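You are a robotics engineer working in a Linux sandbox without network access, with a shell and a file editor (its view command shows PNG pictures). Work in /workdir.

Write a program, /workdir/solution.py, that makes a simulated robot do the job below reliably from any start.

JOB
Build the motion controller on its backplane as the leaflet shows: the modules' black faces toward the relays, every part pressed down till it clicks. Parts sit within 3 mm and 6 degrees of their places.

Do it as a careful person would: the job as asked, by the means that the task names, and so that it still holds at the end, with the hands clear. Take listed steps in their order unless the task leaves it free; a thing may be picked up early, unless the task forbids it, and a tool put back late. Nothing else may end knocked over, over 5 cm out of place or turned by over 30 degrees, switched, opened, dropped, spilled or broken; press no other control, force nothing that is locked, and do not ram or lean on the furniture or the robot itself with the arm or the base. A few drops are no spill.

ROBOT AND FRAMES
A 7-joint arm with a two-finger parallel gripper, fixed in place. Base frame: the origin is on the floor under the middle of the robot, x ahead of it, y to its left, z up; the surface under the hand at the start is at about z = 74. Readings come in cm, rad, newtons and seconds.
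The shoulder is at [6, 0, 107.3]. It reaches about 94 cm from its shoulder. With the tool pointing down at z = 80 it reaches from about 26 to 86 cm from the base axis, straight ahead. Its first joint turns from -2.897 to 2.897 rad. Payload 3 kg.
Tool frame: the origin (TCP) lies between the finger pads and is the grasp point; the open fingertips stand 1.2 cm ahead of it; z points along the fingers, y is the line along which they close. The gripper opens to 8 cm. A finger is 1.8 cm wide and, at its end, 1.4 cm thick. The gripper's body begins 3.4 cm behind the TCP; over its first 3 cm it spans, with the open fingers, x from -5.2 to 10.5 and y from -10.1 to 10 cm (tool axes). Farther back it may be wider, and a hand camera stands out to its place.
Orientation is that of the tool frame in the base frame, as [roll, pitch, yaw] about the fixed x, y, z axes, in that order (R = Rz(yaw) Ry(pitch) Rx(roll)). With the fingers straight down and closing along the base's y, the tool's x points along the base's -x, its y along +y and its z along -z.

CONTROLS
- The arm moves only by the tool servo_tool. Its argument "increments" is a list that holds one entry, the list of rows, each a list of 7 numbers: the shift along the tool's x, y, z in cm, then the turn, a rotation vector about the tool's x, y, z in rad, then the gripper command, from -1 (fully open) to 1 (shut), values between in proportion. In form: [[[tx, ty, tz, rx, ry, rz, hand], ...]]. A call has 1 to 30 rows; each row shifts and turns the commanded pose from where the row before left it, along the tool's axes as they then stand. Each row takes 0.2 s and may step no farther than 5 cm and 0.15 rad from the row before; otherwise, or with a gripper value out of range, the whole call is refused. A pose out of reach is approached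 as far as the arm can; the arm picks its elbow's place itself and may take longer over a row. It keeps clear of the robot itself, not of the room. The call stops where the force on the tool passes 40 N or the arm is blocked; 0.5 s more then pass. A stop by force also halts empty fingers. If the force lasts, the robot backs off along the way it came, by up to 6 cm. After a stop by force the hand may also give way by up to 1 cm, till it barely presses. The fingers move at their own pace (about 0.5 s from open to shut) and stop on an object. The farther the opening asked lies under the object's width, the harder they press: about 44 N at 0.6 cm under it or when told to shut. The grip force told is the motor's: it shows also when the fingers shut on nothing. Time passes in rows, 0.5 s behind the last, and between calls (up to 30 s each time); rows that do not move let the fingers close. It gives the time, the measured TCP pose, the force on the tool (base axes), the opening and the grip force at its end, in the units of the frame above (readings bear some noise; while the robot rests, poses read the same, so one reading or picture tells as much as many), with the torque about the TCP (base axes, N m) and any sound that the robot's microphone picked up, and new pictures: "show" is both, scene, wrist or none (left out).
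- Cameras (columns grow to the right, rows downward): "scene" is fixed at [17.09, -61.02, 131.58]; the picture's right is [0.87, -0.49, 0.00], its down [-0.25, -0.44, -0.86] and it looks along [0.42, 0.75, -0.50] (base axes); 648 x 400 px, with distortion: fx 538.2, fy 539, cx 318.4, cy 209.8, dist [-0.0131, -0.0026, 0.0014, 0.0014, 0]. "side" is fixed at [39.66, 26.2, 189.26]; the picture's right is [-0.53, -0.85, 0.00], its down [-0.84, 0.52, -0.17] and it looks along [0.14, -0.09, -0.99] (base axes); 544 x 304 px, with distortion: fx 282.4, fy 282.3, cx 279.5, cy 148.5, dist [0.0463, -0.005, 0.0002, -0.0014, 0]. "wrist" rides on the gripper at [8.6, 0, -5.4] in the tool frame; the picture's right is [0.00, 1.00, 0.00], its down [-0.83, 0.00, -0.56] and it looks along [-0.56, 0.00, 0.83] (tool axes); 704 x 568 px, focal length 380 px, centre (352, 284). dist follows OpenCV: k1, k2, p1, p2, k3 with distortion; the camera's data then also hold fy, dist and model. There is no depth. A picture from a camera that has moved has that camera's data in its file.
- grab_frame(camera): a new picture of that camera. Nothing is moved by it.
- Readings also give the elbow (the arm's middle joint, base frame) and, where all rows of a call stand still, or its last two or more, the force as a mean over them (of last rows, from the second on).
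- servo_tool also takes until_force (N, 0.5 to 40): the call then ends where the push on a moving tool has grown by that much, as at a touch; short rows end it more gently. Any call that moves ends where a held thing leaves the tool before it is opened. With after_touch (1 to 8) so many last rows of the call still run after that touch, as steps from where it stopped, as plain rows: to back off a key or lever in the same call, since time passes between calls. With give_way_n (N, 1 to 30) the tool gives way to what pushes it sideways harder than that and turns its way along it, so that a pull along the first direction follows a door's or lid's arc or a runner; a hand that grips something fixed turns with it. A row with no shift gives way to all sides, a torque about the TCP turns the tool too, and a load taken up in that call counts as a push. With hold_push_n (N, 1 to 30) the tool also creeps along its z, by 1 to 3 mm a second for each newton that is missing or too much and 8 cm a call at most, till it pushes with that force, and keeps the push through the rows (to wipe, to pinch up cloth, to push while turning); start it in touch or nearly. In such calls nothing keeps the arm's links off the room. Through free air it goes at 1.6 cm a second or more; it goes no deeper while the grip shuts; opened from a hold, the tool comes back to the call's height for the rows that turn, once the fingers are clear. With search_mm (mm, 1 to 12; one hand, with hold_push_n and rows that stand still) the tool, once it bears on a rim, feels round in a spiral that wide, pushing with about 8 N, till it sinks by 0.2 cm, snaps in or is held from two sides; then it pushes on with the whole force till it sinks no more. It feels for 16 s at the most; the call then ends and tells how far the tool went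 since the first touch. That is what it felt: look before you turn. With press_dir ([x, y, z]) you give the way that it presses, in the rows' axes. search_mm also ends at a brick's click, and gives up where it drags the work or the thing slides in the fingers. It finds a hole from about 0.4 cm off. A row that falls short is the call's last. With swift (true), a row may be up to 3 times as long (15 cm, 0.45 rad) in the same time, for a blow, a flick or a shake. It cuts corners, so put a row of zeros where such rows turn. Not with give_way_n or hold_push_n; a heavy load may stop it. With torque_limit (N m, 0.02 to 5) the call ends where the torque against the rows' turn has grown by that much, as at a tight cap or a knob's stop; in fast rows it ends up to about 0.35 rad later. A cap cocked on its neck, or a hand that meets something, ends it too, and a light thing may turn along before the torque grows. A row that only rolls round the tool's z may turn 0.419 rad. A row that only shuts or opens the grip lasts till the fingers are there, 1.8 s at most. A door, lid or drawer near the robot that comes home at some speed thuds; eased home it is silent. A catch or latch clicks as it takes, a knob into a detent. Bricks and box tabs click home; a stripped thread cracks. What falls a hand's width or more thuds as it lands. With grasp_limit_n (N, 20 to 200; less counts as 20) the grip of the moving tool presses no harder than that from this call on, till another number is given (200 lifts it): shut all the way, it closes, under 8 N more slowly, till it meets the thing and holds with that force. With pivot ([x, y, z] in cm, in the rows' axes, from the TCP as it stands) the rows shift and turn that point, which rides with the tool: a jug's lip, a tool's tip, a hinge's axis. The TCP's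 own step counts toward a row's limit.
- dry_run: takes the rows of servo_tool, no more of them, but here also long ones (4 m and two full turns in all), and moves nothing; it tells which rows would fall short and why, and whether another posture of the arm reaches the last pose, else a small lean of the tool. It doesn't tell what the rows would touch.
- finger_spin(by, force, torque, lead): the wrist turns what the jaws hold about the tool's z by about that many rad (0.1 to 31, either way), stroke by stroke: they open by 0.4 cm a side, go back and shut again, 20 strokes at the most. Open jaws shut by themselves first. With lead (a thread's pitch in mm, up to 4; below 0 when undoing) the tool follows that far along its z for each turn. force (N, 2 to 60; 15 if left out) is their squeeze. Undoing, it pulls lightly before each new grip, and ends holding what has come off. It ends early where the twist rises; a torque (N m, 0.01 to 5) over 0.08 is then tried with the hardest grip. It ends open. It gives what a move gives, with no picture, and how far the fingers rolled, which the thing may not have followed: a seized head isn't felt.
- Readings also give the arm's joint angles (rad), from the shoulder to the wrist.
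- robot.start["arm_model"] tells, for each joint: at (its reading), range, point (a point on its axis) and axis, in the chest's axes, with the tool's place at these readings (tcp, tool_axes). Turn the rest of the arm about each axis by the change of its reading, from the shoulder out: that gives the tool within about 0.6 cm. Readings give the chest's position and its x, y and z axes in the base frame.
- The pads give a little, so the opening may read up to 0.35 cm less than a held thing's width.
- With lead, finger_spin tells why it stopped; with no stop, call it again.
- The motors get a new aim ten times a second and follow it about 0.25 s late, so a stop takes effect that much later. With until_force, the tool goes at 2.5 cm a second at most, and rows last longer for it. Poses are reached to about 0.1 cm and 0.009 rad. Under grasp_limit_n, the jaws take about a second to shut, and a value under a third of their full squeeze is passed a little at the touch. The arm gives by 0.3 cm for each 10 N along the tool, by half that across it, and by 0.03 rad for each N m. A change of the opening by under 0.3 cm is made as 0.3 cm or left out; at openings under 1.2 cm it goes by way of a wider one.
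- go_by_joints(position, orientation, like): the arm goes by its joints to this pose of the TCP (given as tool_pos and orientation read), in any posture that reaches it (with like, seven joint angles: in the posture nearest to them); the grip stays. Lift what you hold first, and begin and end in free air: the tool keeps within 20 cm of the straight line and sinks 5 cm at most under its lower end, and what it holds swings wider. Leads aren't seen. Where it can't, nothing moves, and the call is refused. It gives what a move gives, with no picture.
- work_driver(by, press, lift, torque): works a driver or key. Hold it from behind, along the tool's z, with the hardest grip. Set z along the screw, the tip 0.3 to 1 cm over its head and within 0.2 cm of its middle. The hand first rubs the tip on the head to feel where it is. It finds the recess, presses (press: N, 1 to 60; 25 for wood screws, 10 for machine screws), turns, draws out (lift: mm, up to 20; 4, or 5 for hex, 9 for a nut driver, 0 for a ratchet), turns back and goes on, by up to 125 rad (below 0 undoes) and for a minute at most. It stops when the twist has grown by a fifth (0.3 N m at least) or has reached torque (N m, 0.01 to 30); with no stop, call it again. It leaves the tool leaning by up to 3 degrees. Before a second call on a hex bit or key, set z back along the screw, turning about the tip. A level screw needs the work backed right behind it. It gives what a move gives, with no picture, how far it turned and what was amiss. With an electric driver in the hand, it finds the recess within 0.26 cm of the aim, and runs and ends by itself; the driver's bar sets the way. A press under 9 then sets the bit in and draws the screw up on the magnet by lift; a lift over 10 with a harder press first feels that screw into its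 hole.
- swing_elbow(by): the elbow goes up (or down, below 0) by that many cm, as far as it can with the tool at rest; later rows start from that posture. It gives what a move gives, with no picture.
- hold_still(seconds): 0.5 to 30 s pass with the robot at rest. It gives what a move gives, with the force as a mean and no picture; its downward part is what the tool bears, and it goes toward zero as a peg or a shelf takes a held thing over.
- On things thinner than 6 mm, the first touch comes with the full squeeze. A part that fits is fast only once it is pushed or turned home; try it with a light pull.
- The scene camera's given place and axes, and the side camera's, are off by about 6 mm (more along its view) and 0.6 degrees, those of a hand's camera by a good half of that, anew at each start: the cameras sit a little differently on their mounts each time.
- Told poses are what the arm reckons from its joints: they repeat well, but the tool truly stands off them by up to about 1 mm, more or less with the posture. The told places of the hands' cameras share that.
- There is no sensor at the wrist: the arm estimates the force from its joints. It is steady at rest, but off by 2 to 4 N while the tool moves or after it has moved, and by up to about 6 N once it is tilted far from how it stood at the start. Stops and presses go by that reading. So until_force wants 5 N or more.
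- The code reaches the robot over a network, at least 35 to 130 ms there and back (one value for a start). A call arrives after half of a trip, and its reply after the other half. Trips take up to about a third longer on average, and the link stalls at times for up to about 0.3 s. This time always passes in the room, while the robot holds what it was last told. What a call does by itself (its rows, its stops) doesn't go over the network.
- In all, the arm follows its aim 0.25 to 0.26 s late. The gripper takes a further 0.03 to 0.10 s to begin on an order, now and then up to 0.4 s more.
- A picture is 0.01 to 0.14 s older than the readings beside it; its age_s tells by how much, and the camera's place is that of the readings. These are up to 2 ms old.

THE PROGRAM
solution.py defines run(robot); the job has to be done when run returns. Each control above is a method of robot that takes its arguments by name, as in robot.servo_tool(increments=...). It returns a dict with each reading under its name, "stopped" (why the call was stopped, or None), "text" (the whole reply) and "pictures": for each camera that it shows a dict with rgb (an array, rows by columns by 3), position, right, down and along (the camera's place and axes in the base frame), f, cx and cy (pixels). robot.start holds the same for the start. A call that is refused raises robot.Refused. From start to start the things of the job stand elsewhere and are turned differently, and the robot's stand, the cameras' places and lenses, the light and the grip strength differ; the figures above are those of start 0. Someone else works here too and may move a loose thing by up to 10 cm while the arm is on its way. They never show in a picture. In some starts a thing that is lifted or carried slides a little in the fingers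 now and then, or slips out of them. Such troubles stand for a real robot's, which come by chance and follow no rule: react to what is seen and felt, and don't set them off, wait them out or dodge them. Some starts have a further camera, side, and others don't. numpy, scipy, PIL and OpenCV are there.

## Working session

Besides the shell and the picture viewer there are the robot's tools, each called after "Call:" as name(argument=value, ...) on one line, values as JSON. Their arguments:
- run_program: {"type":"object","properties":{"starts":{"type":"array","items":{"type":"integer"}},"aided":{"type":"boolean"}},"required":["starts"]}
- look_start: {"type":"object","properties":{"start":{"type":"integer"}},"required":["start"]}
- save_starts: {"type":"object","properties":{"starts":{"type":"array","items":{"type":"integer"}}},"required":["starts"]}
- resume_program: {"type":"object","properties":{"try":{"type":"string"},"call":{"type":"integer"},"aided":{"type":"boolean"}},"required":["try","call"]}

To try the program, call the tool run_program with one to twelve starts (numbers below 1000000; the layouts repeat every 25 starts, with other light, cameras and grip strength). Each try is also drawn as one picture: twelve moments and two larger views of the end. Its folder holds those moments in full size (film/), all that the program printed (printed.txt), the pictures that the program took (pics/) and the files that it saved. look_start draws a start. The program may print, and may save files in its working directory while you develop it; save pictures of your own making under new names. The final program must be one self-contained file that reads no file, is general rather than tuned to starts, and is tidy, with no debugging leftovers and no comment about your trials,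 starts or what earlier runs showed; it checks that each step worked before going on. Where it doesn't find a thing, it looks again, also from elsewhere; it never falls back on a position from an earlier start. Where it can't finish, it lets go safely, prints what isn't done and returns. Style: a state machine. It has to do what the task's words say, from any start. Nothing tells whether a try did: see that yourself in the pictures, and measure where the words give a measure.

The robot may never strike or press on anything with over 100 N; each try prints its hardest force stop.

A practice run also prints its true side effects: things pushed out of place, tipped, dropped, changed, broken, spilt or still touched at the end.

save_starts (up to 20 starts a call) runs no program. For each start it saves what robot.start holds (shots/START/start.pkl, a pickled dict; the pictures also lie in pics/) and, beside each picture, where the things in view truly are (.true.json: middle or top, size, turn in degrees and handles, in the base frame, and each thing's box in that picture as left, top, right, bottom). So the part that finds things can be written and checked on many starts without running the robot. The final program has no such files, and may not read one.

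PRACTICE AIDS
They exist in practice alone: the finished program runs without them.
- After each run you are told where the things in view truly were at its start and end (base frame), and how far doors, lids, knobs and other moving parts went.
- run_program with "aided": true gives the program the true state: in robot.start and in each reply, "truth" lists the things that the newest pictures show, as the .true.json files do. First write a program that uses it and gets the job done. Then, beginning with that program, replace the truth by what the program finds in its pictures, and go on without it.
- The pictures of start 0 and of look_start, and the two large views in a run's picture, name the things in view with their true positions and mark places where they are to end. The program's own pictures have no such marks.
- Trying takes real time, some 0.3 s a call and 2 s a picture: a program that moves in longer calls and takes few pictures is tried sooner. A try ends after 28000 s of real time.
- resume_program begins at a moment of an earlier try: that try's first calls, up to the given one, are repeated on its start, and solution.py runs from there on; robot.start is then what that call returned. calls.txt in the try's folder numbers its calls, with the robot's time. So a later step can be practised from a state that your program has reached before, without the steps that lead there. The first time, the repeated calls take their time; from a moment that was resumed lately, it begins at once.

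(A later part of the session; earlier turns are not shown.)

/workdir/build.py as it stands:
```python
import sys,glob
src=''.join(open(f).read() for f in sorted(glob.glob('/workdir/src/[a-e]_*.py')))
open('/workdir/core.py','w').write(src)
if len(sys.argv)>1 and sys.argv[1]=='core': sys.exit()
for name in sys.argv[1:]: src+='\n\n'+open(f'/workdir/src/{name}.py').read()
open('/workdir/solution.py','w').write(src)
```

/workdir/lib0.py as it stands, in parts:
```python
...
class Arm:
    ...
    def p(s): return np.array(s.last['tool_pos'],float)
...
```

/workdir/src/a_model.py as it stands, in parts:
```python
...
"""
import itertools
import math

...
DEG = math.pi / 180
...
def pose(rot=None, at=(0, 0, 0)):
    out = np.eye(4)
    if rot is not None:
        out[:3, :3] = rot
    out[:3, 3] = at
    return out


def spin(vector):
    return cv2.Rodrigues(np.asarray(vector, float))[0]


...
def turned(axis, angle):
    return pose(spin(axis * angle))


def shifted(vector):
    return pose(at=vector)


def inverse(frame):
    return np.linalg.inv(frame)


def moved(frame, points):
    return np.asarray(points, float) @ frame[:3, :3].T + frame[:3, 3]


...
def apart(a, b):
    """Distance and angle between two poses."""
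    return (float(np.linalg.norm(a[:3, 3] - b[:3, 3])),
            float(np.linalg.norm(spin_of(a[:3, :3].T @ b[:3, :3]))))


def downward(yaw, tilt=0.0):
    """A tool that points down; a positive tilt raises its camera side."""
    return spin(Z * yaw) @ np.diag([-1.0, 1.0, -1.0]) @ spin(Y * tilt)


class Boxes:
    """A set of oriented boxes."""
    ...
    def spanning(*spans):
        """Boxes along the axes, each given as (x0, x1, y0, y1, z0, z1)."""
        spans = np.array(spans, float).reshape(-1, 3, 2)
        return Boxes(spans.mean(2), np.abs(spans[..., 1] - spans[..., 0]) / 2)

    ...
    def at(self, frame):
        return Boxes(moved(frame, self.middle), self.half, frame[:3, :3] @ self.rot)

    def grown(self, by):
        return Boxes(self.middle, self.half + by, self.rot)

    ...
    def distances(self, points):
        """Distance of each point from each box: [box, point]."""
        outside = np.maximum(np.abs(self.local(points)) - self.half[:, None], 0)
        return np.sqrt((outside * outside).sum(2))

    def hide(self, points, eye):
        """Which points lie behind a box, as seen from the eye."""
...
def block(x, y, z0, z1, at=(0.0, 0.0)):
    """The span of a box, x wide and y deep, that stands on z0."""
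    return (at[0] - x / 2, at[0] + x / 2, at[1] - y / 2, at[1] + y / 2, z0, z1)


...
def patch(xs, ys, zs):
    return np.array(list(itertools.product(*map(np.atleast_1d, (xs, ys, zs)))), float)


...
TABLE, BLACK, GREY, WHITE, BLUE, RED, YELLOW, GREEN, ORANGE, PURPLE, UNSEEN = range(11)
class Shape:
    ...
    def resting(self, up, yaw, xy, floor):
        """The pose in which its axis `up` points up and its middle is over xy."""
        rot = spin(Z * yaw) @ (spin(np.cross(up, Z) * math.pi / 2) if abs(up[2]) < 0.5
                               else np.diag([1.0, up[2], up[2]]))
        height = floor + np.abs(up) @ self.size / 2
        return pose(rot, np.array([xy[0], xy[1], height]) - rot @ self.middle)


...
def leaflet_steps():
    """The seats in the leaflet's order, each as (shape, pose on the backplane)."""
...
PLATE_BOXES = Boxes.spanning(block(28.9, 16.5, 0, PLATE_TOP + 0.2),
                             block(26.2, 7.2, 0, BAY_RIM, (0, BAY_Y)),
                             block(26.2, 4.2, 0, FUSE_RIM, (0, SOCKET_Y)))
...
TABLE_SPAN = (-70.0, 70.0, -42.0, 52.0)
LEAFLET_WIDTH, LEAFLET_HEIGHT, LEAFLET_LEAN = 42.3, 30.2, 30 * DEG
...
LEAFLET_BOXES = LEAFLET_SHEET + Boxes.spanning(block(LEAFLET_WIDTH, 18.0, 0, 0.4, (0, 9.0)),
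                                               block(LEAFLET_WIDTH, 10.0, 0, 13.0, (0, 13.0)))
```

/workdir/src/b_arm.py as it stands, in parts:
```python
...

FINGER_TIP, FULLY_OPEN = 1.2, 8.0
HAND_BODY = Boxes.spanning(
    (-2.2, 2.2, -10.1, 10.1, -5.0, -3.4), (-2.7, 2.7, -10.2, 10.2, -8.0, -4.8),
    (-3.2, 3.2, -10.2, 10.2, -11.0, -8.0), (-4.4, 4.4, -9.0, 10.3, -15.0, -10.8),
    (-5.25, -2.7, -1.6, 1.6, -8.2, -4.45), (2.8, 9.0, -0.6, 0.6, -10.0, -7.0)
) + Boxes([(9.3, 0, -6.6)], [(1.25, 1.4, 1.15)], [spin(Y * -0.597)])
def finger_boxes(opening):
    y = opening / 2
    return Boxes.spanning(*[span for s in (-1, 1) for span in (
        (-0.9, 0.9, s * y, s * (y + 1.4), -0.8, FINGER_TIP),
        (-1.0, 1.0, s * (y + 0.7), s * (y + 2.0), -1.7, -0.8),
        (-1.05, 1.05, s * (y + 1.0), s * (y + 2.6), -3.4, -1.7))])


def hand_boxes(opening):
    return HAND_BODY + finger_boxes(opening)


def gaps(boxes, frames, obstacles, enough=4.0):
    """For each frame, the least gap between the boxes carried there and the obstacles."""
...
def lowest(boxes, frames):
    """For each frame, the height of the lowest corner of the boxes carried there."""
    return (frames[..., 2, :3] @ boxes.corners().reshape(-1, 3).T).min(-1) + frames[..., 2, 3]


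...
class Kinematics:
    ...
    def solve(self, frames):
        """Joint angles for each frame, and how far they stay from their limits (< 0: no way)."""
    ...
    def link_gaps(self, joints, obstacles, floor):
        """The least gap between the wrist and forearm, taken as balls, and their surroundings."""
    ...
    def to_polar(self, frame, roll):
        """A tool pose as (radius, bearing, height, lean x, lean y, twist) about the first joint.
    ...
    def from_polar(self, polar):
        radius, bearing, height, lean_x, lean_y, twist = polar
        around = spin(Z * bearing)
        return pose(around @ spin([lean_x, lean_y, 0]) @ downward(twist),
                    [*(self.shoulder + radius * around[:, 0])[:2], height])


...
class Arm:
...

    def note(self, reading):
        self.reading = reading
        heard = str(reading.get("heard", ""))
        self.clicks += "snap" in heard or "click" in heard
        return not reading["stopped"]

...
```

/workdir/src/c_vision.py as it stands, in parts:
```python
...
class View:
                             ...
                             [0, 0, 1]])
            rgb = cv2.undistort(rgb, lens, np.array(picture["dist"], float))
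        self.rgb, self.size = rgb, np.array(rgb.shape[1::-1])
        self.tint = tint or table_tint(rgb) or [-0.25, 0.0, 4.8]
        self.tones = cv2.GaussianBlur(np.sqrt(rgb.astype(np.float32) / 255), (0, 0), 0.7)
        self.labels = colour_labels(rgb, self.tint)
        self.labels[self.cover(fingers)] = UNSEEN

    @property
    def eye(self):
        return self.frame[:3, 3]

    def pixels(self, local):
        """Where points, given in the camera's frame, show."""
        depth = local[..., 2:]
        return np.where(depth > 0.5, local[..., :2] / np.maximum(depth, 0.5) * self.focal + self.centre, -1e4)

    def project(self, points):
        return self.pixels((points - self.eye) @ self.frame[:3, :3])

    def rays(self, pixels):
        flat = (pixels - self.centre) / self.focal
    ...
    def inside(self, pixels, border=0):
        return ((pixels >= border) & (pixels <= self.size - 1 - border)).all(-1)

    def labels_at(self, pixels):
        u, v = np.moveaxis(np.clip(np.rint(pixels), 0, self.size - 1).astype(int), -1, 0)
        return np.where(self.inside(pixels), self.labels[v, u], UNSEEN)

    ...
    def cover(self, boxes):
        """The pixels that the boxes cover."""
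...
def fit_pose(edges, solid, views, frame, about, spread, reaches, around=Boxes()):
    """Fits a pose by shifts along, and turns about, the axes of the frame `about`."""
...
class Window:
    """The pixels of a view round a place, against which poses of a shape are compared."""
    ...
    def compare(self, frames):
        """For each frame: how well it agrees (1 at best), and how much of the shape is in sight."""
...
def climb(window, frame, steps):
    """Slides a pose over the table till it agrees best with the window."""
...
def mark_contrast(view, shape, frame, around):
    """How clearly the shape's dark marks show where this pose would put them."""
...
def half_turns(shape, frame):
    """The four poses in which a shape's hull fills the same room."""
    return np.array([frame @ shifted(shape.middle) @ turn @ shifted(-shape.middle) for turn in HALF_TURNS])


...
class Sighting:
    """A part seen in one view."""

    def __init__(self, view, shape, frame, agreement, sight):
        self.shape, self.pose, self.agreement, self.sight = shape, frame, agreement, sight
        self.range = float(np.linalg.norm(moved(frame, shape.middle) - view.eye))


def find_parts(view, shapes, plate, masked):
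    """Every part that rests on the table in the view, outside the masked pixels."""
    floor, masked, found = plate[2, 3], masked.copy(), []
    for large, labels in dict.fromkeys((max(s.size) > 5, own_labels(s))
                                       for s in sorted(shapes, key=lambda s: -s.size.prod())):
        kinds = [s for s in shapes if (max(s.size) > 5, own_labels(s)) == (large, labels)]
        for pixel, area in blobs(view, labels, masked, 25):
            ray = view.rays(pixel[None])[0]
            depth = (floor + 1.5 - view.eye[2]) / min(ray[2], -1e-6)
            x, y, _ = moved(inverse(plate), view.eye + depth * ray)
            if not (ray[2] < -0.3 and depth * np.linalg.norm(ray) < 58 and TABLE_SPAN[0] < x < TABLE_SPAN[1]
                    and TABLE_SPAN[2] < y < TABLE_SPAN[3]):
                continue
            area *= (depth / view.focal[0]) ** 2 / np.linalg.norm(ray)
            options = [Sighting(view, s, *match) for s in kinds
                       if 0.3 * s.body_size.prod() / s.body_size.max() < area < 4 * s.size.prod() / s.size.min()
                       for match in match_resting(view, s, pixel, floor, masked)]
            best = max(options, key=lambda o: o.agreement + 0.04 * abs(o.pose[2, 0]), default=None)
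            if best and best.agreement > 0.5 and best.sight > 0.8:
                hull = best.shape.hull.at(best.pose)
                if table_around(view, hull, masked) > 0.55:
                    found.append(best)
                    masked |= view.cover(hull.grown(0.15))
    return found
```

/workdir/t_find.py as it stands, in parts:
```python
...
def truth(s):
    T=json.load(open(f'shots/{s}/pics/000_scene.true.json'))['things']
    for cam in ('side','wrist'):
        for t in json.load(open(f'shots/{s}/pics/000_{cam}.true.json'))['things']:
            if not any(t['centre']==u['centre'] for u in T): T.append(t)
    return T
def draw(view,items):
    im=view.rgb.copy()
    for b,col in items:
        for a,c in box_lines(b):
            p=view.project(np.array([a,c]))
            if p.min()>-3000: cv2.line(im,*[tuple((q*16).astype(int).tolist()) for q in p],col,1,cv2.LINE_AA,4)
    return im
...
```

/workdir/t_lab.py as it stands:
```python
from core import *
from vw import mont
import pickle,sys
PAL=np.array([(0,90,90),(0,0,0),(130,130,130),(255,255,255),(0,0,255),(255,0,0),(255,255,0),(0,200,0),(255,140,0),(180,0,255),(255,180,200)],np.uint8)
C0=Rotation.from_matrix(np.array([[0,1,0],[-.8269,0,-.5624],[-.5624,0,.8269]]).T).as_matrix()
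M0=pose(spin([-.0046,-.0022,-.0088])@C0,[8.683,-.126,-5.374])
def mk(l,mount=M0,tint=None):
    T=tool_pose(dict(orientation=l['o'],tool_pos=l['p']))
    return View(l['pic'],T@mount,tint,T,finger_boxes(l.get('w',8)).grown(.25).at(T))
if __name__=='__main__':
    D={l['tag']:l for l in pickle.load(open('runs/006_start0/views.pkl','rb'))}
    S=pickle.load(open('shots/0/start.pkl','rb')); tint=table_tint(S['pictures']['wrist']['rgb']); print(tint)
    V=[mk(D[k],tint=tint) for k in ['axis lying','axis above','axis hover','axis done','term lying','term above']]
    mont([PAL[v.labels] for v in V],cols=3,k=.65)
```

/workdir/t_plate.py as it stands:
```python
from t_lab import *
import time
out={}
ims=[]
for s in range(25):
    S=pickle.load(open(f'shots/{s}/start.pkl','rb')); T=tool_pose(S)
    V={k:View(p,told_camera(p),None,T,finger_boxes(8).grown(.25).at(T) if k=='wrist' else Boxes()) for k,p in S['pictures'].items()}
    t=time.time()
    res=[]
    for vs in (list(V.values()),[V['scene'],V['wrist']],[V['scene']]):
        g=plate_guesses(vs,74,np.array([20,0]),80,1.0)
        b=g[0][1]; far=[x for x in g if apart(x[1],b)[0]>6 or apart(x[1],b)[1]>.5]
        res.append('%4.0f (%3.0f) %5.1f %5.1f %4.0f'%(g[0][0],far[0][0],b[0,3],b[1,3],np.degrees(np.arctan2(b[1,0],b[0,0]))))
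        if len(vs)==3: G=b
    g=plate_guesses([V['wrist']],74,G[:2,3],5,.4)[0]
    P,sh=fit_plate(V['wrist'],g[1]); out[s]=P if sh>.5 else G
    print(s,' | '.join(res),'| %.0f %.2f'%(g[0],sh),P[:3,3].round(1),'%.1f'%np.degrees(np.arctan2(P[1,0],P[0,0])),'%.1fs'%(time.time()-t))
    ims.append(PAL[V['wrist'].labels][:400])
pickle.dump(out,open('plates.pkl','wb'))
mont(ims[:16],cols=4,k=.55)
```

```bash
cd /workdir
cat > src/d_plan.py <<'E'


# ---------------------------------------------------------------------------- what is where

class Part:
    """One part of the kit and what is known of it."""

    def __init__(self, shape):
        self.shape, self.seated = shape, False
        self.pose = self.last_place = None
        self.range, self.votes = math.inf, np.zeros(4)

    @property
    def middle(self):
        return moved(self.pose, self.shape.middle)

    @property
    def hull(self):
        return self.shape.hull.at(self.pose)

    @property
    def up(self):
        """The axis of its own that points up."""
        axis = np.abs(self.pose[2, :3]).argmax()
        return np.eye(3)[axis] * np.sign(self.pose[2, axis])

    def lose(self):
        self.last_place, self.pose = self.middle, None
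        self.range, self.votes = math.inf, np.zeros(4)

    def refine(self, view, frame, around):
        """Takes the pose from a view: by its edges, and by its marks which way round it is."""
        shape, middle = self.shape, moved(frame, self.shape.middle)
        self.range = float(np.linalg.norm(middle - view.eye))
        scale = view.focal[0] / self.range

        def fitted(start):
            return fit_pose(shape.edges, shape.boxes.grown(-0.02), [view], start, shifted(middle),
                            [0.3, 0.3, 0, 0, 0, 0.15], [2 + scale * cm for cm in (0.25, 0.15, 0.06, 0.02)], around)

        turns = half_turns(shape, fitted(frame)[0])
        if self.pose is not None:
            angles = [apart(turn, self.pose)[1] for turn in turns]
            self.votes = 0.6 * self.votes[np.arange(4) ^ np.argmin(angles)] * (min(angles) < 0.5)
        agreements = Window(view, shape, middle, view.cover(around)).compare(turns)[0]
        self.votes += (agreements - agreements.max()) * 30 / self.range
        self.votes += [mark_contrast(view, shape, turn, around) for turn in turns]
        best = self.votes.argmax()
        self.pose, self.votes = fitted(turns[best])[0], self.votes[np.arange(4) ^ best]


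class Bench:
    """The table with the backplane, the leaflet and the parts."""

    CELL = 2.0

    def __init__(self, floor):
        self.plate, self.leaflet = shifted(Z * floor), None
        self.steps = leaflet_steps()
        self.parts = [Part(shape) for shape, _ in self.steps]
        self.built, self.held = 0, None
        self.cells = patch(np.arange(*TABLE_SPAN[:2], self.CELL), np.arange(*TABLE_SPAN[2:], self.CELL), 0)
        self.bare = np.zeros(len(self.cells), bool)

    @property
    def floor(self):
        return self.plate[2, 3]

    @property
    def loose(self):
        return [p for p in self.parts if not p.seated and p is not self.held and p.pose is not None]

    @property
    def missing(self):
        return [p for p in self.parts if p.pose is None]

    def seat(self, step):
        return self.plate @ self.steps[step][1]

    def assembly(self, built=None):
        """The backplane with so many parts on it."""
        return sum((self.steps[step][0].hull.at(self.seat(step))
                    for step in range(self.built if built is None else built)), PLATE_BOXES.at(self.plate))

    def fixtures(self, built=None):
        if self.leaflet is None:
            return Boxes.spanning(block(400, 400, self.floor, self.floor + LEAFLET_HEIGHT * math.cos(LEAFLET_LEAN)))
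        return self.assembly(built) + LEAFLET_BOXES.at(self.leaflet).grown(0.8)

    def obstacles(self, but=None, built=None):
        return sum((p.hull for p in self.loose if p is not but), self.fixtures(built))

    def spots(self):
        """Places that lie well inside the table's top."""
        rows = len(np.arange(*TABLE_SPAN[:2], self.CELL))
        top = (self.bare | (self.assembly(0).distances(moved(self.plate, self.cells)).min(0) < 3)).reshape(rows, -1)
        top = cv2.morphologyEx(np.pad(top, 8).astype(np.uint8), cv2.MORPH_CLOSE, np.ones((7, 7)))
        return moved(self.plate, self.cells[cv2.erode(top, np.ones((9, 9)))[8:-8, 8:-8].ravel() > 0])

    def observe(self, view):
        """Brings the loose parts up to date with a view; returns those that it shows."""
        cells = moved(self.plate, self.cells)
        self.bare |= (view.labels_at(view.project(cells)) == TABLE) & (np.linalg.norm(cells - view.eye, axis=1) < 65)
        fixed = self.fixtures() + (self.held.hull if self.held else Boxes())
        masked = view.cover(fixed.grown(0.15))
        shapes = list(dict.fromkeys(p.shape for p in self.parts if not p.seated))
        sightings, shown = find_parts(view, shapes, self.plate, masked), []
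        for part in self.loose:
            distance = np.linalg.norm(part.middle - view.eye)
            if distance > 60 or not view.inside(view.project(part.middle)):
                continue
            frame, agreement, sight = climb(Window(view, part.shape, part.middle, masked), part.pose, (0.08,))
            here = min(sightings, key=lambda s: np.linalg.norm(s.middle - part.middle), default=None)
            if here and np.linalg.norm(here.middle - part.middle) < max(part.shape.size) / 2:
                closer = distance < 1.15 * part.range
                if here.agreement > agreement + (0.05 if closer else 0.3):
                    if here.shape is not part.shape:
                        part.lose()
                        continue
                    frame, agreement, part.range = here.pose, here.agreement, math.inf
                sightings.remove(here)
            if sight > 0.5 and agreement < 0.1:
                part.lose()
            elif sight > 0.5 and agreement > 0.5:
                shown.append(part)
                if distance < 20 or (distance < 1.15 * part.range and sight > 0.8):
                    part.refine(view, frame, self.in_front(view, part, frame))
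        for sighting in sorted(sightings, key=lambda s: -s.agreement):
            part = self.owner(sighting, shown)
            if part:
                part.votes = np.zeros(4)
                part.refine(view, sighting.pose, self.in_front(view, part, sighting.pose))
                shown.append(part)
        return shown

    def in_front(self, view, part, frame):
        """The things that may hide some of a part."""
        around = self.obstacles(part)
        middle = moved(frame, part.shape.middle)
        nearer = around.distances(view.eye[None])[:, 0] < np.linalg.norm(middle - view.eye)
        nearer &= around.distances(middle[None])[:, 0] > 0.3
        return Boxes(around.middle[nearer], around.half[nearer], around.rot[nearer])

    def owner(self, sighting, shown):
        """The part that a new sighting belongs to: a missing one, or one that has been moved."""
        missing = [p for p in self.missing if p.shape is sighting.shape]
        if missing:
            return missing[0]
        others = [p for p in self.loose if p.shape is sighting.shape and p not in shown
                  and sighting.agreement > 0.7 and np.linalg.norm(p.middle - sighting.middle) < 14]
        return min(others, key=lambda p: np.linalg.norm(p.middle - sighting.middle), default=None)


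# ---------------------------------------------------------------------------- ways to hold a part

PAD = patch(np.linspace(-0.8, 0.8, 7), 0, np.linspace(-0.6, 1.1, 7))
HOVER = 5.0


class Hold:
    """A grip on a part: the tool's pose in the part's frame.

    up:   the part's axis that points up when it is set down again.
    ease: how much less the hand leans then, which keeps it off the table.
    skew: how far the jaws are off square as they close; they turn the part by that much.
    """

    def __init__(self, tool, width, merit, up, ease=0.0, skew=0.0):
        self.tool, self.width, self.merit, self.up, self.ease, self.skew = tool, width, merit, up, ease, skew
        self.put = tool @ turned(Y, ease)


def pad_share(shape, tools):
    """For each tool pose in the part's frame, how much of a pad lies on the part's body."""
    points = PAD @ tools[:, :3, :3].transpose(0, 2, 1) + tools[:, None, :3, 3]
    return (np.abs(points - shape.body_middle) < shape.body_size / 2).all(2).mean(1)


def clear_of_table(tools, width):
    return np.minimum(lowest(finger_boxes(width), tools) - 0.22, lowest(HAND_BODY, tools) - 0.4)


def hold_options(shape, up, across, tilt):
    """Tool poses in the part's frame on a grid over the body, with their merits."""
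    rest = shape.resting(up, 0.0, (0, 0), 0.0)
    closing, body = rest[:3, :3] @ across, moved(rest, shape.body_middle)
    rot = downward(math.atan2(-closing[0], closing[1]), tilt)
    along = np.cross(closing, Z)
    length, height = np.abs(np.array([along, Z]) @ rest[:3, :3]) @ shape.body_size / 2 + 1
    grid = patch(np.arange(-length, length, 0.1 + length / 20), 0, np.arange(-height, height, 0.07))
    tools = np.tile(pose(rot), (len(grid), 1, 1))
    tools[:, :3, 3] = body + grid[:, :1] * along + grid[:, 2:] * Z
    width = np.abs(across) @ shape.body_size
    tools = inverse(rest) @ tools[clear_of_table(tools, width) > 0]
    depth = ((shape.corners.reshape(-1, 3) - tools[:, None, :3, 3]) * tools[:, None, :3, 2]).sum(2).min(1)
    share = pad_share(shape, tools)
    lever = np.linalg.norm(moved(tools[0], PAD.mean(0)) - tools[0, :3, 3] + tools[:, :3, 3] - shape.body_middle, axis=1)
    good = (depth > -2.9) & (share > 0.15)
    return tools[good], (np.sqrt(share) - 0.06 * lever)[good], width


def closing_axes(shape, up):
    return [sign * axis for axis in (X, Y, Z) for sign in (1, -1)
            if not axis @ up and (axis[2] == 0 or len(shape.boxes) == 1 or shape.size[0] < 2)]


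@functools.cache
def turning_holds(shape, up):
    """Grips that turn a part by a quarter turn toward upright."""
    up, holds = np.array(up), []
    for across, tilt in itertools.product(closing_axes(shape, up), np.arange(43, 56, 2) * DEG):
        new_up = np.cross(up, across)
        if new_up[2] <= up[2] or (up[2] == 0 and new_up[2] == 0):
            continue
        tools, merits, width = hold_options(shape, up, across, tilt)
        rest = shape.resting(new_up, 0.0, (0, 0), 0.0)
        options = []
        for ease in np.array([0, 2, 4]) * DEG:
            clear = clear_of_table(rest @ tools @ turned(Y, ease), width)
            score = np.where(clear > 0, merits - 1.5 * ease + 0.3 * np.minimum(clear, 0.5), -1)
            if len(score) and score.max() > 0:
                options.append(Hold(tools[score.argmax()], width, score.max(), new_up, ease))
        holds += sorted(options, key=lambda hold: -hold.merit)[:1]
    return holds


@functools.cache
def shifting_holds(shape, up):
    """Grips that move a part as it lies: by its middle, or by an end or askew where it is far off."""
    up, holds = np.array(up), []
    for across, tilt in itertools.product(closing_axes(shape, up), np.array([-30, -15, 0, 15, 30, 40, 50]) * DEG):
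        tools, merits, width = hold_options(shape, up, across, tilt)
        if not len(tools):
            continue
        forward = tools[:, :3, 3] @ np.cross(up, across) * np.sign(tilt)
        firm = merits > 0.6 * merits.max()
        for index in {merits.argmax(), np.where(firm, forward, -np.inf).argmax()}:
            holds += [Hold(tools[index], width, merits[index] - 0.25 * abs(tilt) - 1.5 * abs(skew) - 0.2 * abs(across[2]),
                           up, skew=skew) for skew in np.array([0, -12, 12, -24, 24]) * DEG]
    return holds


def seating_holds(shape):
    """Grips from above on an upright part."""
    holds, width = [], shape.body_size[shape.across]
    for yaw, tilt, below in itertools.product((0, math.pi), np.array([0, -10, 10]) * DEG, np.arange(-0.1, 1.7, 0.15)):
        rot = downward(yaw + (1 - shape.across) * math.pi / 2, tilt)
        tool = pose(rot, Z * (shape.size[2] - below + 0.25) - 0.25 * Z * 0 + (rot[:, 2] * [-0.25, -0.25, 0]))
        holds.append(Hold(tool, width, np.sqrt(pad_share(shape, tool[None])[0]) - 1.2 * abs(tilt) + 0.02 * below, Z))
    return holds


class Move:
    """One grip on a part, and where it takes it."""

    def __init__(self, part, hold, opening, target=None, seating=False):
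        self.part, self.hold, self.opening, self.target, self.seating = part, hold, opening, target, seating

    @property
    def grip_pose(self):
        return grip_poses(self.part.pose[None], self.part.shape, self.hold)[0]


def grip_poses(frames, shape, hold):
    """Where the tool goes to take the part, for each of the part's poses."""
    skew = shifted(shape.body_middle) @ pose(spin(hold.up * hold.skew)) @ shifted(-shape.body_middle)
    return frames @ skew @ hold.tool


def raised(frames, by):
    return shifted(Z * by) @ frames


# ---------------------------------------------------------------------------- planning

class Planner:
    """Chooses grips, free spots, viewpoints and the ways between them."""

    MARGIN = 1.5

    def __init__(self, arm, kinematics, bench):
        self.arm, self.kinematics, self.bench = arm, kinematics, bench

    def room(self, tools, obstacles, lifts=(0.0, HOVER)):
        """How far the joints stay from their stops at these poses and above them (< 0: no way)."""
        room = np.full(len(tools), np.inf)
        for lift in lifts:
            joints, here = self.kinematics.solve(raised(tools, lift))
            clear = self.kinematics.link_gaps(joints, obstacles, self.bench.floor) > 0.7
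            room = np.minimum(room, np.where(clear, here, -1.0))
        return room

    def ranked(self, part, holds, obstacles):
        """The holds that can be had on a part where it is, as moves, the best first."""
        tools = np.array([grip_poses(part.pose[None], part.shape, hold)[0] for hold in holds]).reshape(-1, 4, 4)
        room, moves = self.room(tools, obstacles) if holds else [], []
        for hold, tool, spare in zip(holds, tools, room):
            if spare < 0.08:
                continue
            length = part.shape.size @ np.abs(np.cross(hold.up, hold.tool[:3, 1]))
            needed = hold.width + length * abs(math.sin(hold.skew))
            for play in (2.4, 1.6, 1.0):
                opening = min(needed + play, FULLY_OPEN)
                gap = gaps(hand_boxes(opening), tool[None], obstacles, 1.5)[0]
                if opening > needed + 0.7 and gap > (0.8 if play > 1 else 0.3):
                    merit = hold.merit + 0.15 * gap + 0.05 * play + 0.6 * min(spare, 0.4)
                    moves.append((merit, Move(part, hold, opening)))
                    break
        return [move for _, move in sorted(moves, key=lambda item: -item[0])]

    def seat_holds(self, step):
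        """The grips with which the part of a step can be put in, each with the seat's pose."""
        bench, shape = self.bench, self.bench.steps[step][0]
        obstacles, found = bench.fixtures(step), []
        for turn in (0,) if shape.keyed else (0, math.pi):
            seat, holds = bench.seat(step) @ turned(Z, turn), seating_holds(shape)
            tools = seat @ np.array([hold.tool for hold in holds])
            gap = gaps(hand_boxes(holds[0].width + RELEASE_PLAY), tools, obstacles, 0.7)
            room = self.room(tools, obstacles)
            for hold, clear, spare in zip(holds, gap, room):
                if clear > 0.25 and spare > 0.08:
                    hold.merit += 0.8 * clear + 0.6 * min(spare, 0.4)
                    hold.seat = seat
                    found.append(hold)
        return sorted(found, key=lambda hold: -hold.merit)

    def onward_holds(self, shape, up, step):
        return self.seat_holds(step)[:12] if up[2] > 0.5 else turning_holds(shape, tuple(up))

    def spot(self, move, step, built=None):
        """A free resting pose for the move's part from which the work on it can go on."""
        bench, part, hold = self.bench, move.part, move.hold
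        shape, obstacles = part.shape, bench.obstacles(part, built)
        places = bench.spots()
        places = places[obstacles.distances(places).min(0) > np.linalg.norm(shape.size) / 2 + 3]
        radii = np.linalg.norm((places - self.kinematics.shoulder)[:, :2], axis=1)
        cost = np.linalg.norm(places - part.middle, axis=1) + 3 * np.maximum(np.abs(radii - 54) - 10, 0)
        cost += 40 * bench.assembly(0).grown(2).hide(places, part.middle * [1, 1, 0] + Z * bench.floor)
        rests = np.array([shape.resting(hold.up, yaw, (0, 0), bench.floor) for yaw in np.arange(0, 360, 20) * DEG])
        onward = sorted(self.onward_holds(shape, hold.up, step), key=lambda h: -h.merit)
        onward = list({tuple(np.round(h.tool[:3, 1])): h for h in onward[::-1]}.values())
        for batch in np.array_split(np.argsort(cost), max(len(cost) // 20, 1)):
            frames = np.repeat(rests[None], len(batch), 0)
            frames[..., :2, 3] += places[batch, None, :2]
            frames, merit = frames.reshape(-1, 4, 4), -np.repeat(cost[batch], len(rests)) / 60
            for choices in ([hold.put], [h.tool for h in onward]):
                best = np.full(len(frames), -np.inf)
                for tool in choices:
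                    gap = gaps(hand_boxes(min(hold.width + 2.4, FULLY_OPEN)), frames @ tool, obstacles, 2.5)
                    free = np.nonzero((gap > 1.3) & (merit > -np.inf))[0]
                    if len(free):
                        room = self.room(frames[free] @ tool, obstacles)
                        best[free] = np.maximum(best[free], np.where(room > 0.2, np.minimum(room, 0.7) + 0.1 * gap[free], -np.inf))
                merit = merit + best
            merit -= [0.1 * apart(frame @ hold.put, move.grip_pose)[1] for frame in frames]
            if len(merit) and merit.max() > -np.inf:
                return frames[merit.argmax()]
        return None

    def with_spot(self, moves, step, built=None):
        for move in moves[:4]:
            move.target = self.spot(move, step, built)
            if move.target is not None:
                return move
        return None

    def step_of(self, part):
        """The last step at which this part may be wanted."""
        return max(step for step, (shape, _) in enumerate(self.bench.steps) if shape is part.shape)

    def advance(self, part, step):
        """The move that seats a part, or turns it toward upright."""
        moves = self.ranked(part, self.onward_holds(part.shape, part.up, step), self.bench.obstacles(part))
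        if moves and part.up[2] > 0.5:
            moves[0].target, moves[0].seating = moves[0].hold.seat, True
            return moves[0]
        return self.with_spot(moves, step)

    def shift(self, part):
        """The move that takes a part, as it lies, to where it stays within easy reach."""
        moves = self.ranked(part, shifting_holds(part.shape, tuple(part.up)), self.bench.obstacles(part))
        step = self.step_of(part)
        return self.with_spot(moves, step, step)

    def unblock(self, part):
        """The move that takes a neighbour out of the way."""
        moves = self.ranked(part, shifting_holds(part.shape, tuple(part.up)), self.bench.fixtures())
        for move in moves[:12]:
            for other in self.bench.loose:
                if other is not part and gaps(hand_boxes(move.opening), move.grip_pose[None], other.hull)[0] < 0.8:
                    shift = self.shift(other)
                    if shift:
                        return shift
        return None

    def endangered(self, part):
        """Whether the next part to be seated would bar every good grip on this one."""
        fixtures = self.bench.fixtures(min(self.bench.built + 1, self.step_of(part)))
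        if self.bench.assembly(0).distances(part.middle[None]).min() > 14:
            return False
        holds = [hold for hold in shifting_holds(part.shape, tuple(part.up)) if not hold.skew]
        return not self.ranked(part, holds, fixtures.grown(0.3))

    def next_move(self):
        bench = self.bench
        shape = bench.steps[bench.built][0]
        wanted = sorted((p for p in bench.loose if p.shape is shape), key=lambda p: (-p.up[2], p.range))
        plans = [lambda p=p: self.endangered(p) and self.shift(p) for p in bench.loose if p.shape is not shape]
        plans += [lambda p=p: self.advance(p, bench.built) for p in wanted]
        plans += [lambda p=p: self.shift(p) for p in wanted]
        plans += [lambda p=p: self.unblock(p) for p in wanted]
        return next(filter(None, (plan() for plan in plans)), None)

    def viewpoints(self, target, mount, yaw, tilt, distance):
        """Tool poses from which the hand camera sees the target, the nearest to the wish first."""
        tools, costs = [], []
        for turn, lean, farther in itertools.product(np.arange(-150, 181, 30) * DEG, np.array([0, 15, -15, 30]) * DEG,
                                                     (0, 5, -5, 10, 16)):
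            rot = downward(yaw + turn, tilt + lean)
            tools.append(pose(rot, target - rot @ moved(mount, (distance + farther) * np.array([0, -0.12, 1]))))
            costs.append(abs(turn) + 2 * abs(lean) + abs(farther) / 12)
        tools, obstacles = np.array(tools), self.bench.obstacles()
        hand = hand_boxes(FULLY_OPEN)
        good = ((gaps(hand, tools, obstacles) > 2.5) & (lowest(hand, tools) > self.bench.floor + 8.5)
                & (self.room(tools, obstacles, [0.0]) > 0.15))
        return tools[good][np.argsort(np.array(costs)[good])]

    def route(self, goal, load=Boxes()):
        """Poses that lead the hand, and what it holds, to above the goal clear of everything."""
        kinematics, bench = self.kinematics, self.bench
        obstacles = bench.obstacles()
        moving = hand_boxes(max(self.arm.width, self.arm.opening)) + load
        floor = bench.floor + (7.0 if bench.missing else 0.0)

        def clearance(frames):
            return np.minimum(gaps(moving, frames, obstacles), lowest(moving, frames) - floor)

        def freed(frame):
            column = np.array([raised(frame, lift) for lift in np.arange(0, 14, 0.5)])
            return column[np.minimum(clearance(column), self.MARGIN + 0.3).argmax()]

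        ends = np.array([freed(self.arm.pose), freed(goal)])
        needed = min(self.MARGIN, clearance(ends).min() - 0.1)
        a = kinematics.to_polar(ends[0], self.arm.joints[6])
        b = kinematics.to_polar(ends[1], kinematics.solve(ends[1:])[0][0, 6])
        options = [[a, b]]
        for lift, radius in sorted(itertools.product((0, 2, 4, 7, 11, 16, 22, 30), (99, 62, 50, 40)),
                                   key=lambda o: o[0] + (o[1] < 99) * (75 - o[1]) / 2):
            high = [np.array([*end[:2], max(a[2], b[2]) + lift, *end[3:]]) for end in (a, b)]
            drawn_in = [np.array([min(end[0], radius), *end[1:]]) for end in high]
            options.append([a, high[0], *drawn_in, high[1], b])
        for corners in options:
            way = [ends[0]]
            for start, end in zip(corners, corners[1:]):
                count = math.ceil(np.linalg.norm((end - start) * [1, max(start[0], end[0]), 1, 22, 22, 22]) / 3)
                way += [kinematics.from_polar(start + (end - start) * i / count) for i in range(1, count + 1)]
                way += way[-1:] * (count > 0)
            frames = np.array(way)
            if clearance(frames).min() >= needed and self.room(frames, obstacles, [0.0]).min() > 0.02:
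                return way
        return None
E
python3 - <<'E'
import re
s=open('/workdir/src/a_model.py').read()
s=s.replace("import itertools\n","import enum\nimport functools\nimport itertools\n")
open('/workdir/src/a_model.py','w').write(s)
s=open('/workdir/src/b_arm.py').read()
s=s.replace("FINGER_TIP, FULLY_OPEN = 1.2, 8.0","FINGER_TIP, FULLY_OPEN, RELEASE_PLAY = 1.2, 8.0, 0.9")
s=s.replace('''    def note(self, reading):''','''    @property
    def opening(self):
        """The opening that the fingers are told to have."""
        return (1 - self.grip) * FULLY_OPEN / 2

    def note(self, reading):''')
open('/workdir/src/b_arm.py','w').write(s)
s=open('/workdir/src/c_vision.py').read()
s=s.replace('''    def __init__(self, view, shape, frame, agreement, sight):
        self.shape, self.pose, self.agreement, self.sight = shape, frame, agreement, sight
        self.range = float(np.linalg.norm(moved(frame, shape.middle) - view.eye))
''','''    def __init__(self, shape, frame, agreement, sight):
        self.shape, self.pose, self.agreement, self.sight = shape, frame, agreement, sight
        self.middle = moved(frame, shape.middle)
''').replace("Sighting(view, s, *match)","Sighting(s, *match)")
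open('/workdir/src/c_vision.py','w').write(s)
s=open('/workdir/src/d_plan.py').read()
s=s.replace("pose(rot, Z * (shape.size[2] - below + 0.25) - 0.25 * Z * 0 + (rot[:, 2] * [-0.25, -0.25, 0]))","pose(rot, Z * (shape.size[2] - below) - rot[:, 2] * [0.5, 0.5, 0])").replace("np.arange(-0.1, 1.7, 0.15)","np.arange(-0.3, 1.6, 0.15)")
open('/workdir/src/d_plan.py','w').write(s)
E
python3 build.py core; cat > /tmp/h.py <<'E'
import sys; sys.path.insert(0,'/workdir')
from t_find import *
np.set_printoptions(precision=2,suppress=True,linewidth=150)
for sh in SH:
    if sh.name.split()[0] in('output','safety','white','red','yellow','green'): continue
    t=time.time(); H=turning_holds(sh,(1.,0.,0.)); print(sh.name,'%.1fs'%(time.time()-t),len(shifting_holds(sh,(1.,0.,0.))),'%.1fs'%(time.time()-t))
    for h in H:
        r=sh.resting(X,0,(0,0),0)@h.tool; r2=sh.resting(h.up,0,(0,0),0)@h.put
        print('  ',h.up,'tilt %.0f -> %.0f'%tuple(np.degrees(np.arcsin(q[2,0])) for q in(r,r2)),'h %.2f %.2f'%(r[2,3],r2[2,3]),'merit %.2f share %.2f'%(h.merit,pad_share(sh,h.tool[None])[0]),h.width)
E
python3 /tmp/h.py
```

```text
supply module 0.0s 280 0.2s
processor module 0.0s 280 0.2s
input module 0.0s 280 0.1s
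axis module 0.0s 280 0.1s
blue terminal block 0.0s 280 0.0s
memory block 0.0s 280 0.0s
relay 0.0s 140 0.0s
fuse carrier 0.0s 280 0.0s
```

```bash
cd /workdir; sed -i 's/new_up = np.cross(up, across)/new_up = np.cross(across, up)/; s/forward = tools\[:, :3, 3\] @ np.cross(up, across)/forward = tools[:, :3, 3] @ np.cross(across, up)/' src/d_plan.py; python3 build.py core; python3 /tmp/h.py
```

```text
supply module 0.0s 280 0.2s
   [0. 0. 1.] tilt 43 -> -47 h 2.08 4.71 merit 1.08 share 1.00 5.4
   [0. 0. 1.] tilt 45 -> -45 h 2.08 4.40 merit 1.10 share 1.00 5.4
   [0. 0. 1.] tilt 47 -> -43 h 2.36 4.08 merit 1.11 share 1.00 5.4
   [0. 0. 1.] tilt 49 -> -41 h 2.43 4.08 merit 1.11 share 1.00 5.4
   [0. 0. 1.] tilt 51 -> -39 h 2.43 4.08 merit 1.11 share 1.00 5.4
   [0. 0. 1.] tilt 53 -> -37 h 2.50 4.08 merit 1.11 share 1.00 5.4
   [0. 0. 1.] tilt 55 -> -35 h 2.50 4.08 merit 1.11 share 1.00 5.4
processor module 0.0s 280 0.2s
   [0. 0. 1.] tilt 43 -> -47 h 2.36 4.71 merit 1.08 share 1.00 5.4
   [0. 0. 1.] tilt 45 -> -45 h 2.64 4.40 merit 1.10 share 1.00 5.4
   [0. 0. 1.] tilt 47 -> -43 h 2.99 4.08 merit 1.10 share 1.00 5.4
   [0. 0. 1.] tilt 49 -> -41 h 3.06 4.08 merit 1.10 share 1.00 5.4
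   [0. 0. 1.] tilt 51 -> -39 h 3.06 4.08 merit 1.10 share 1.00 5.4
   [0. 0. 1.] tilt 53 -> -37 h 3.06 4.08 merit 1.10 share 1.00 5.4
   [0. 0. 1.] tilt 55 -> -35 h 2.64 4.40 merit 1.10 share 1.00 5.4
input module 0.0s 280 0.1s
   [0. 0. 1.] tilt 43 -> -47 h 1.73 4.71 merit 1.04 share 0.94 5.4
   [0. 0. 1.] tilt 45 -> -45 h 1.73 4.40 merit 1.06 share 0.94 5.4
   [0. 0. 1.] tilt 47 -> -43 h 1.73 4.08 merit 1.08 share 0.94 5.4
   [0. 0. 1.] tilt 49 -> -41 h 1.73 3.76 merit 1.09 share 0.94 5.4
   [0. 0. 1.] tilt 51 -> -39 h 1.73 3.76 merit 1.09 share 0.94 5.4
   [0. 0. 1.] tilt 53 -> -37 h 1.94 3.44 merit 1.04 share 0.86 5.4
   [0. 0. 1.] tilt 55 -> -35 h 2.15 3.44 merit 0.97 share 0.76 5.4
axis module 0.0s 280 0.1s
   [0. 0. 1.] tilt 43 -> -47 h 1.73 4.71 merit 1.08 share 1.00 5.4
   [0. 0. 1.] tilt 45 -> -45 h 1.73 4.40 merit 1.10 share 1.00 5.4
   [0. 0. 1.] tilt 47 -> -43 h 1.73 4.08 merit 1.12 share 1.00 5.4
   [0. 0. 1.] tilt 49 -> -41 h 1.73 4.08 merit 1.12 share 1.00 5.4
   [0. 0. 1.] tilt 51 -> -39 h 1.73 4.08 merit 1.12 share 1.00 5.4
   [0. 0. 1.] tilt 53 -> -37 h 1.94 4.08 merit 1.11 share 1.00 5.4
   [0. 0. 1.] tilt 55 -> -35 h 2.15 3.76 merit 1.11 share 0.98 5.4
blue terminal block 0.0s 280 0.0s
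   [0. 0. 1.] tilt 47 -> -39 h 1.73 2.83 merit 0.37 share 0.24 3.4
   [0. 0. 1.] tilt 49 -> -37 h 1.73 2.63 merit 0.47 share 0.29 3.4
   [0. 0. 1.] tilt 51 -> -35 h 1.73 2.44 merit 0.54 share 0.31 3.4
   [0. 0. 1.] tilt 53 -> -35 h 1.94 2.44 merit 0.48 share 0.20 3.4
memory block 0.0s 280 0.0s
   [0. 0. 1.] tilt 45 -> -41 h 1.73 3.12 merit 0.27 share 0.18 2.0
   [0. 0. 1.] tilt 47 -> -39 h 1.73 2.73 merit 0.41 share 0.31 2.0
   [0. 0. 1.] tilt 49 -> -37 h 1.73 2.73 merit 0.52 share 0.31 2.0
   [0. 0. 1.] tilt 51 -> -35 h 1.73 2.34 merit 0.60 share 0.39 2.0
   [0. 0. 1.] tilt 53 -> -37 h 1.94 2.73 merit 0.56 share 0.24 2.0
   [0. 0. 1.] tilt 55 -> -35 h 2.15 2.54 merit 0.50 share 0.18 2.0
relay 0.0s 140 0.0s
   [0. 0. 1.] tilt 43 -> -43 h 1.77 3.48 merit 0.75 share 0.78 2.72
   [0. 0. 1.] tilt 45 -> -41 h 1.77 3.48 merit 0.85 share 0.76 2.72
   [0. 0. 1.] tilt 47 -> -41 h 1.70 3.48 merit 0.94 share 0.82 2.72
   [0. 0. 1.] tilt 49 -> -39 h 1.70 3.25 merit 0.99 share 0.86 2.72
   [0. 0. 1.] tilt 51 -> -39 h 1.70 3.25 merit 1.03 share 0.84 2.72
   [0. 0. 1.] tilt 53 -> -37 h 1.98 2.80 merit 0.95 share 0.71 2.72
   [0. 0. 1.] tilt 55 -> -35 h 2.19 2.80 merit 0.86 share 0.59 2.72
fuse carrier 0.0s 280 0.0s
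   [0. 0. 1.] tilt 45 -> -41 h 1.73 3.16 merit 0.36 share 0.24 2.6
   [0. 0. 1.] tilt 47 -> -39 h 1.73 2.96 merit 0.48 share 0.31 2.6
   [0. 0. 1.] tilt 49 -> -37 h 1.73 2.77 merit 0.56 share 0.33 2.6
   [0. 0. 1.] tilt 51 -> -37 h 1.73 2.77 merit 0.61 share 0.33 2.6
   [0. 0. 1.] tilt 53 -> -37 h 1.94 2.77 merit 0.55 share 0.22 2.6
```

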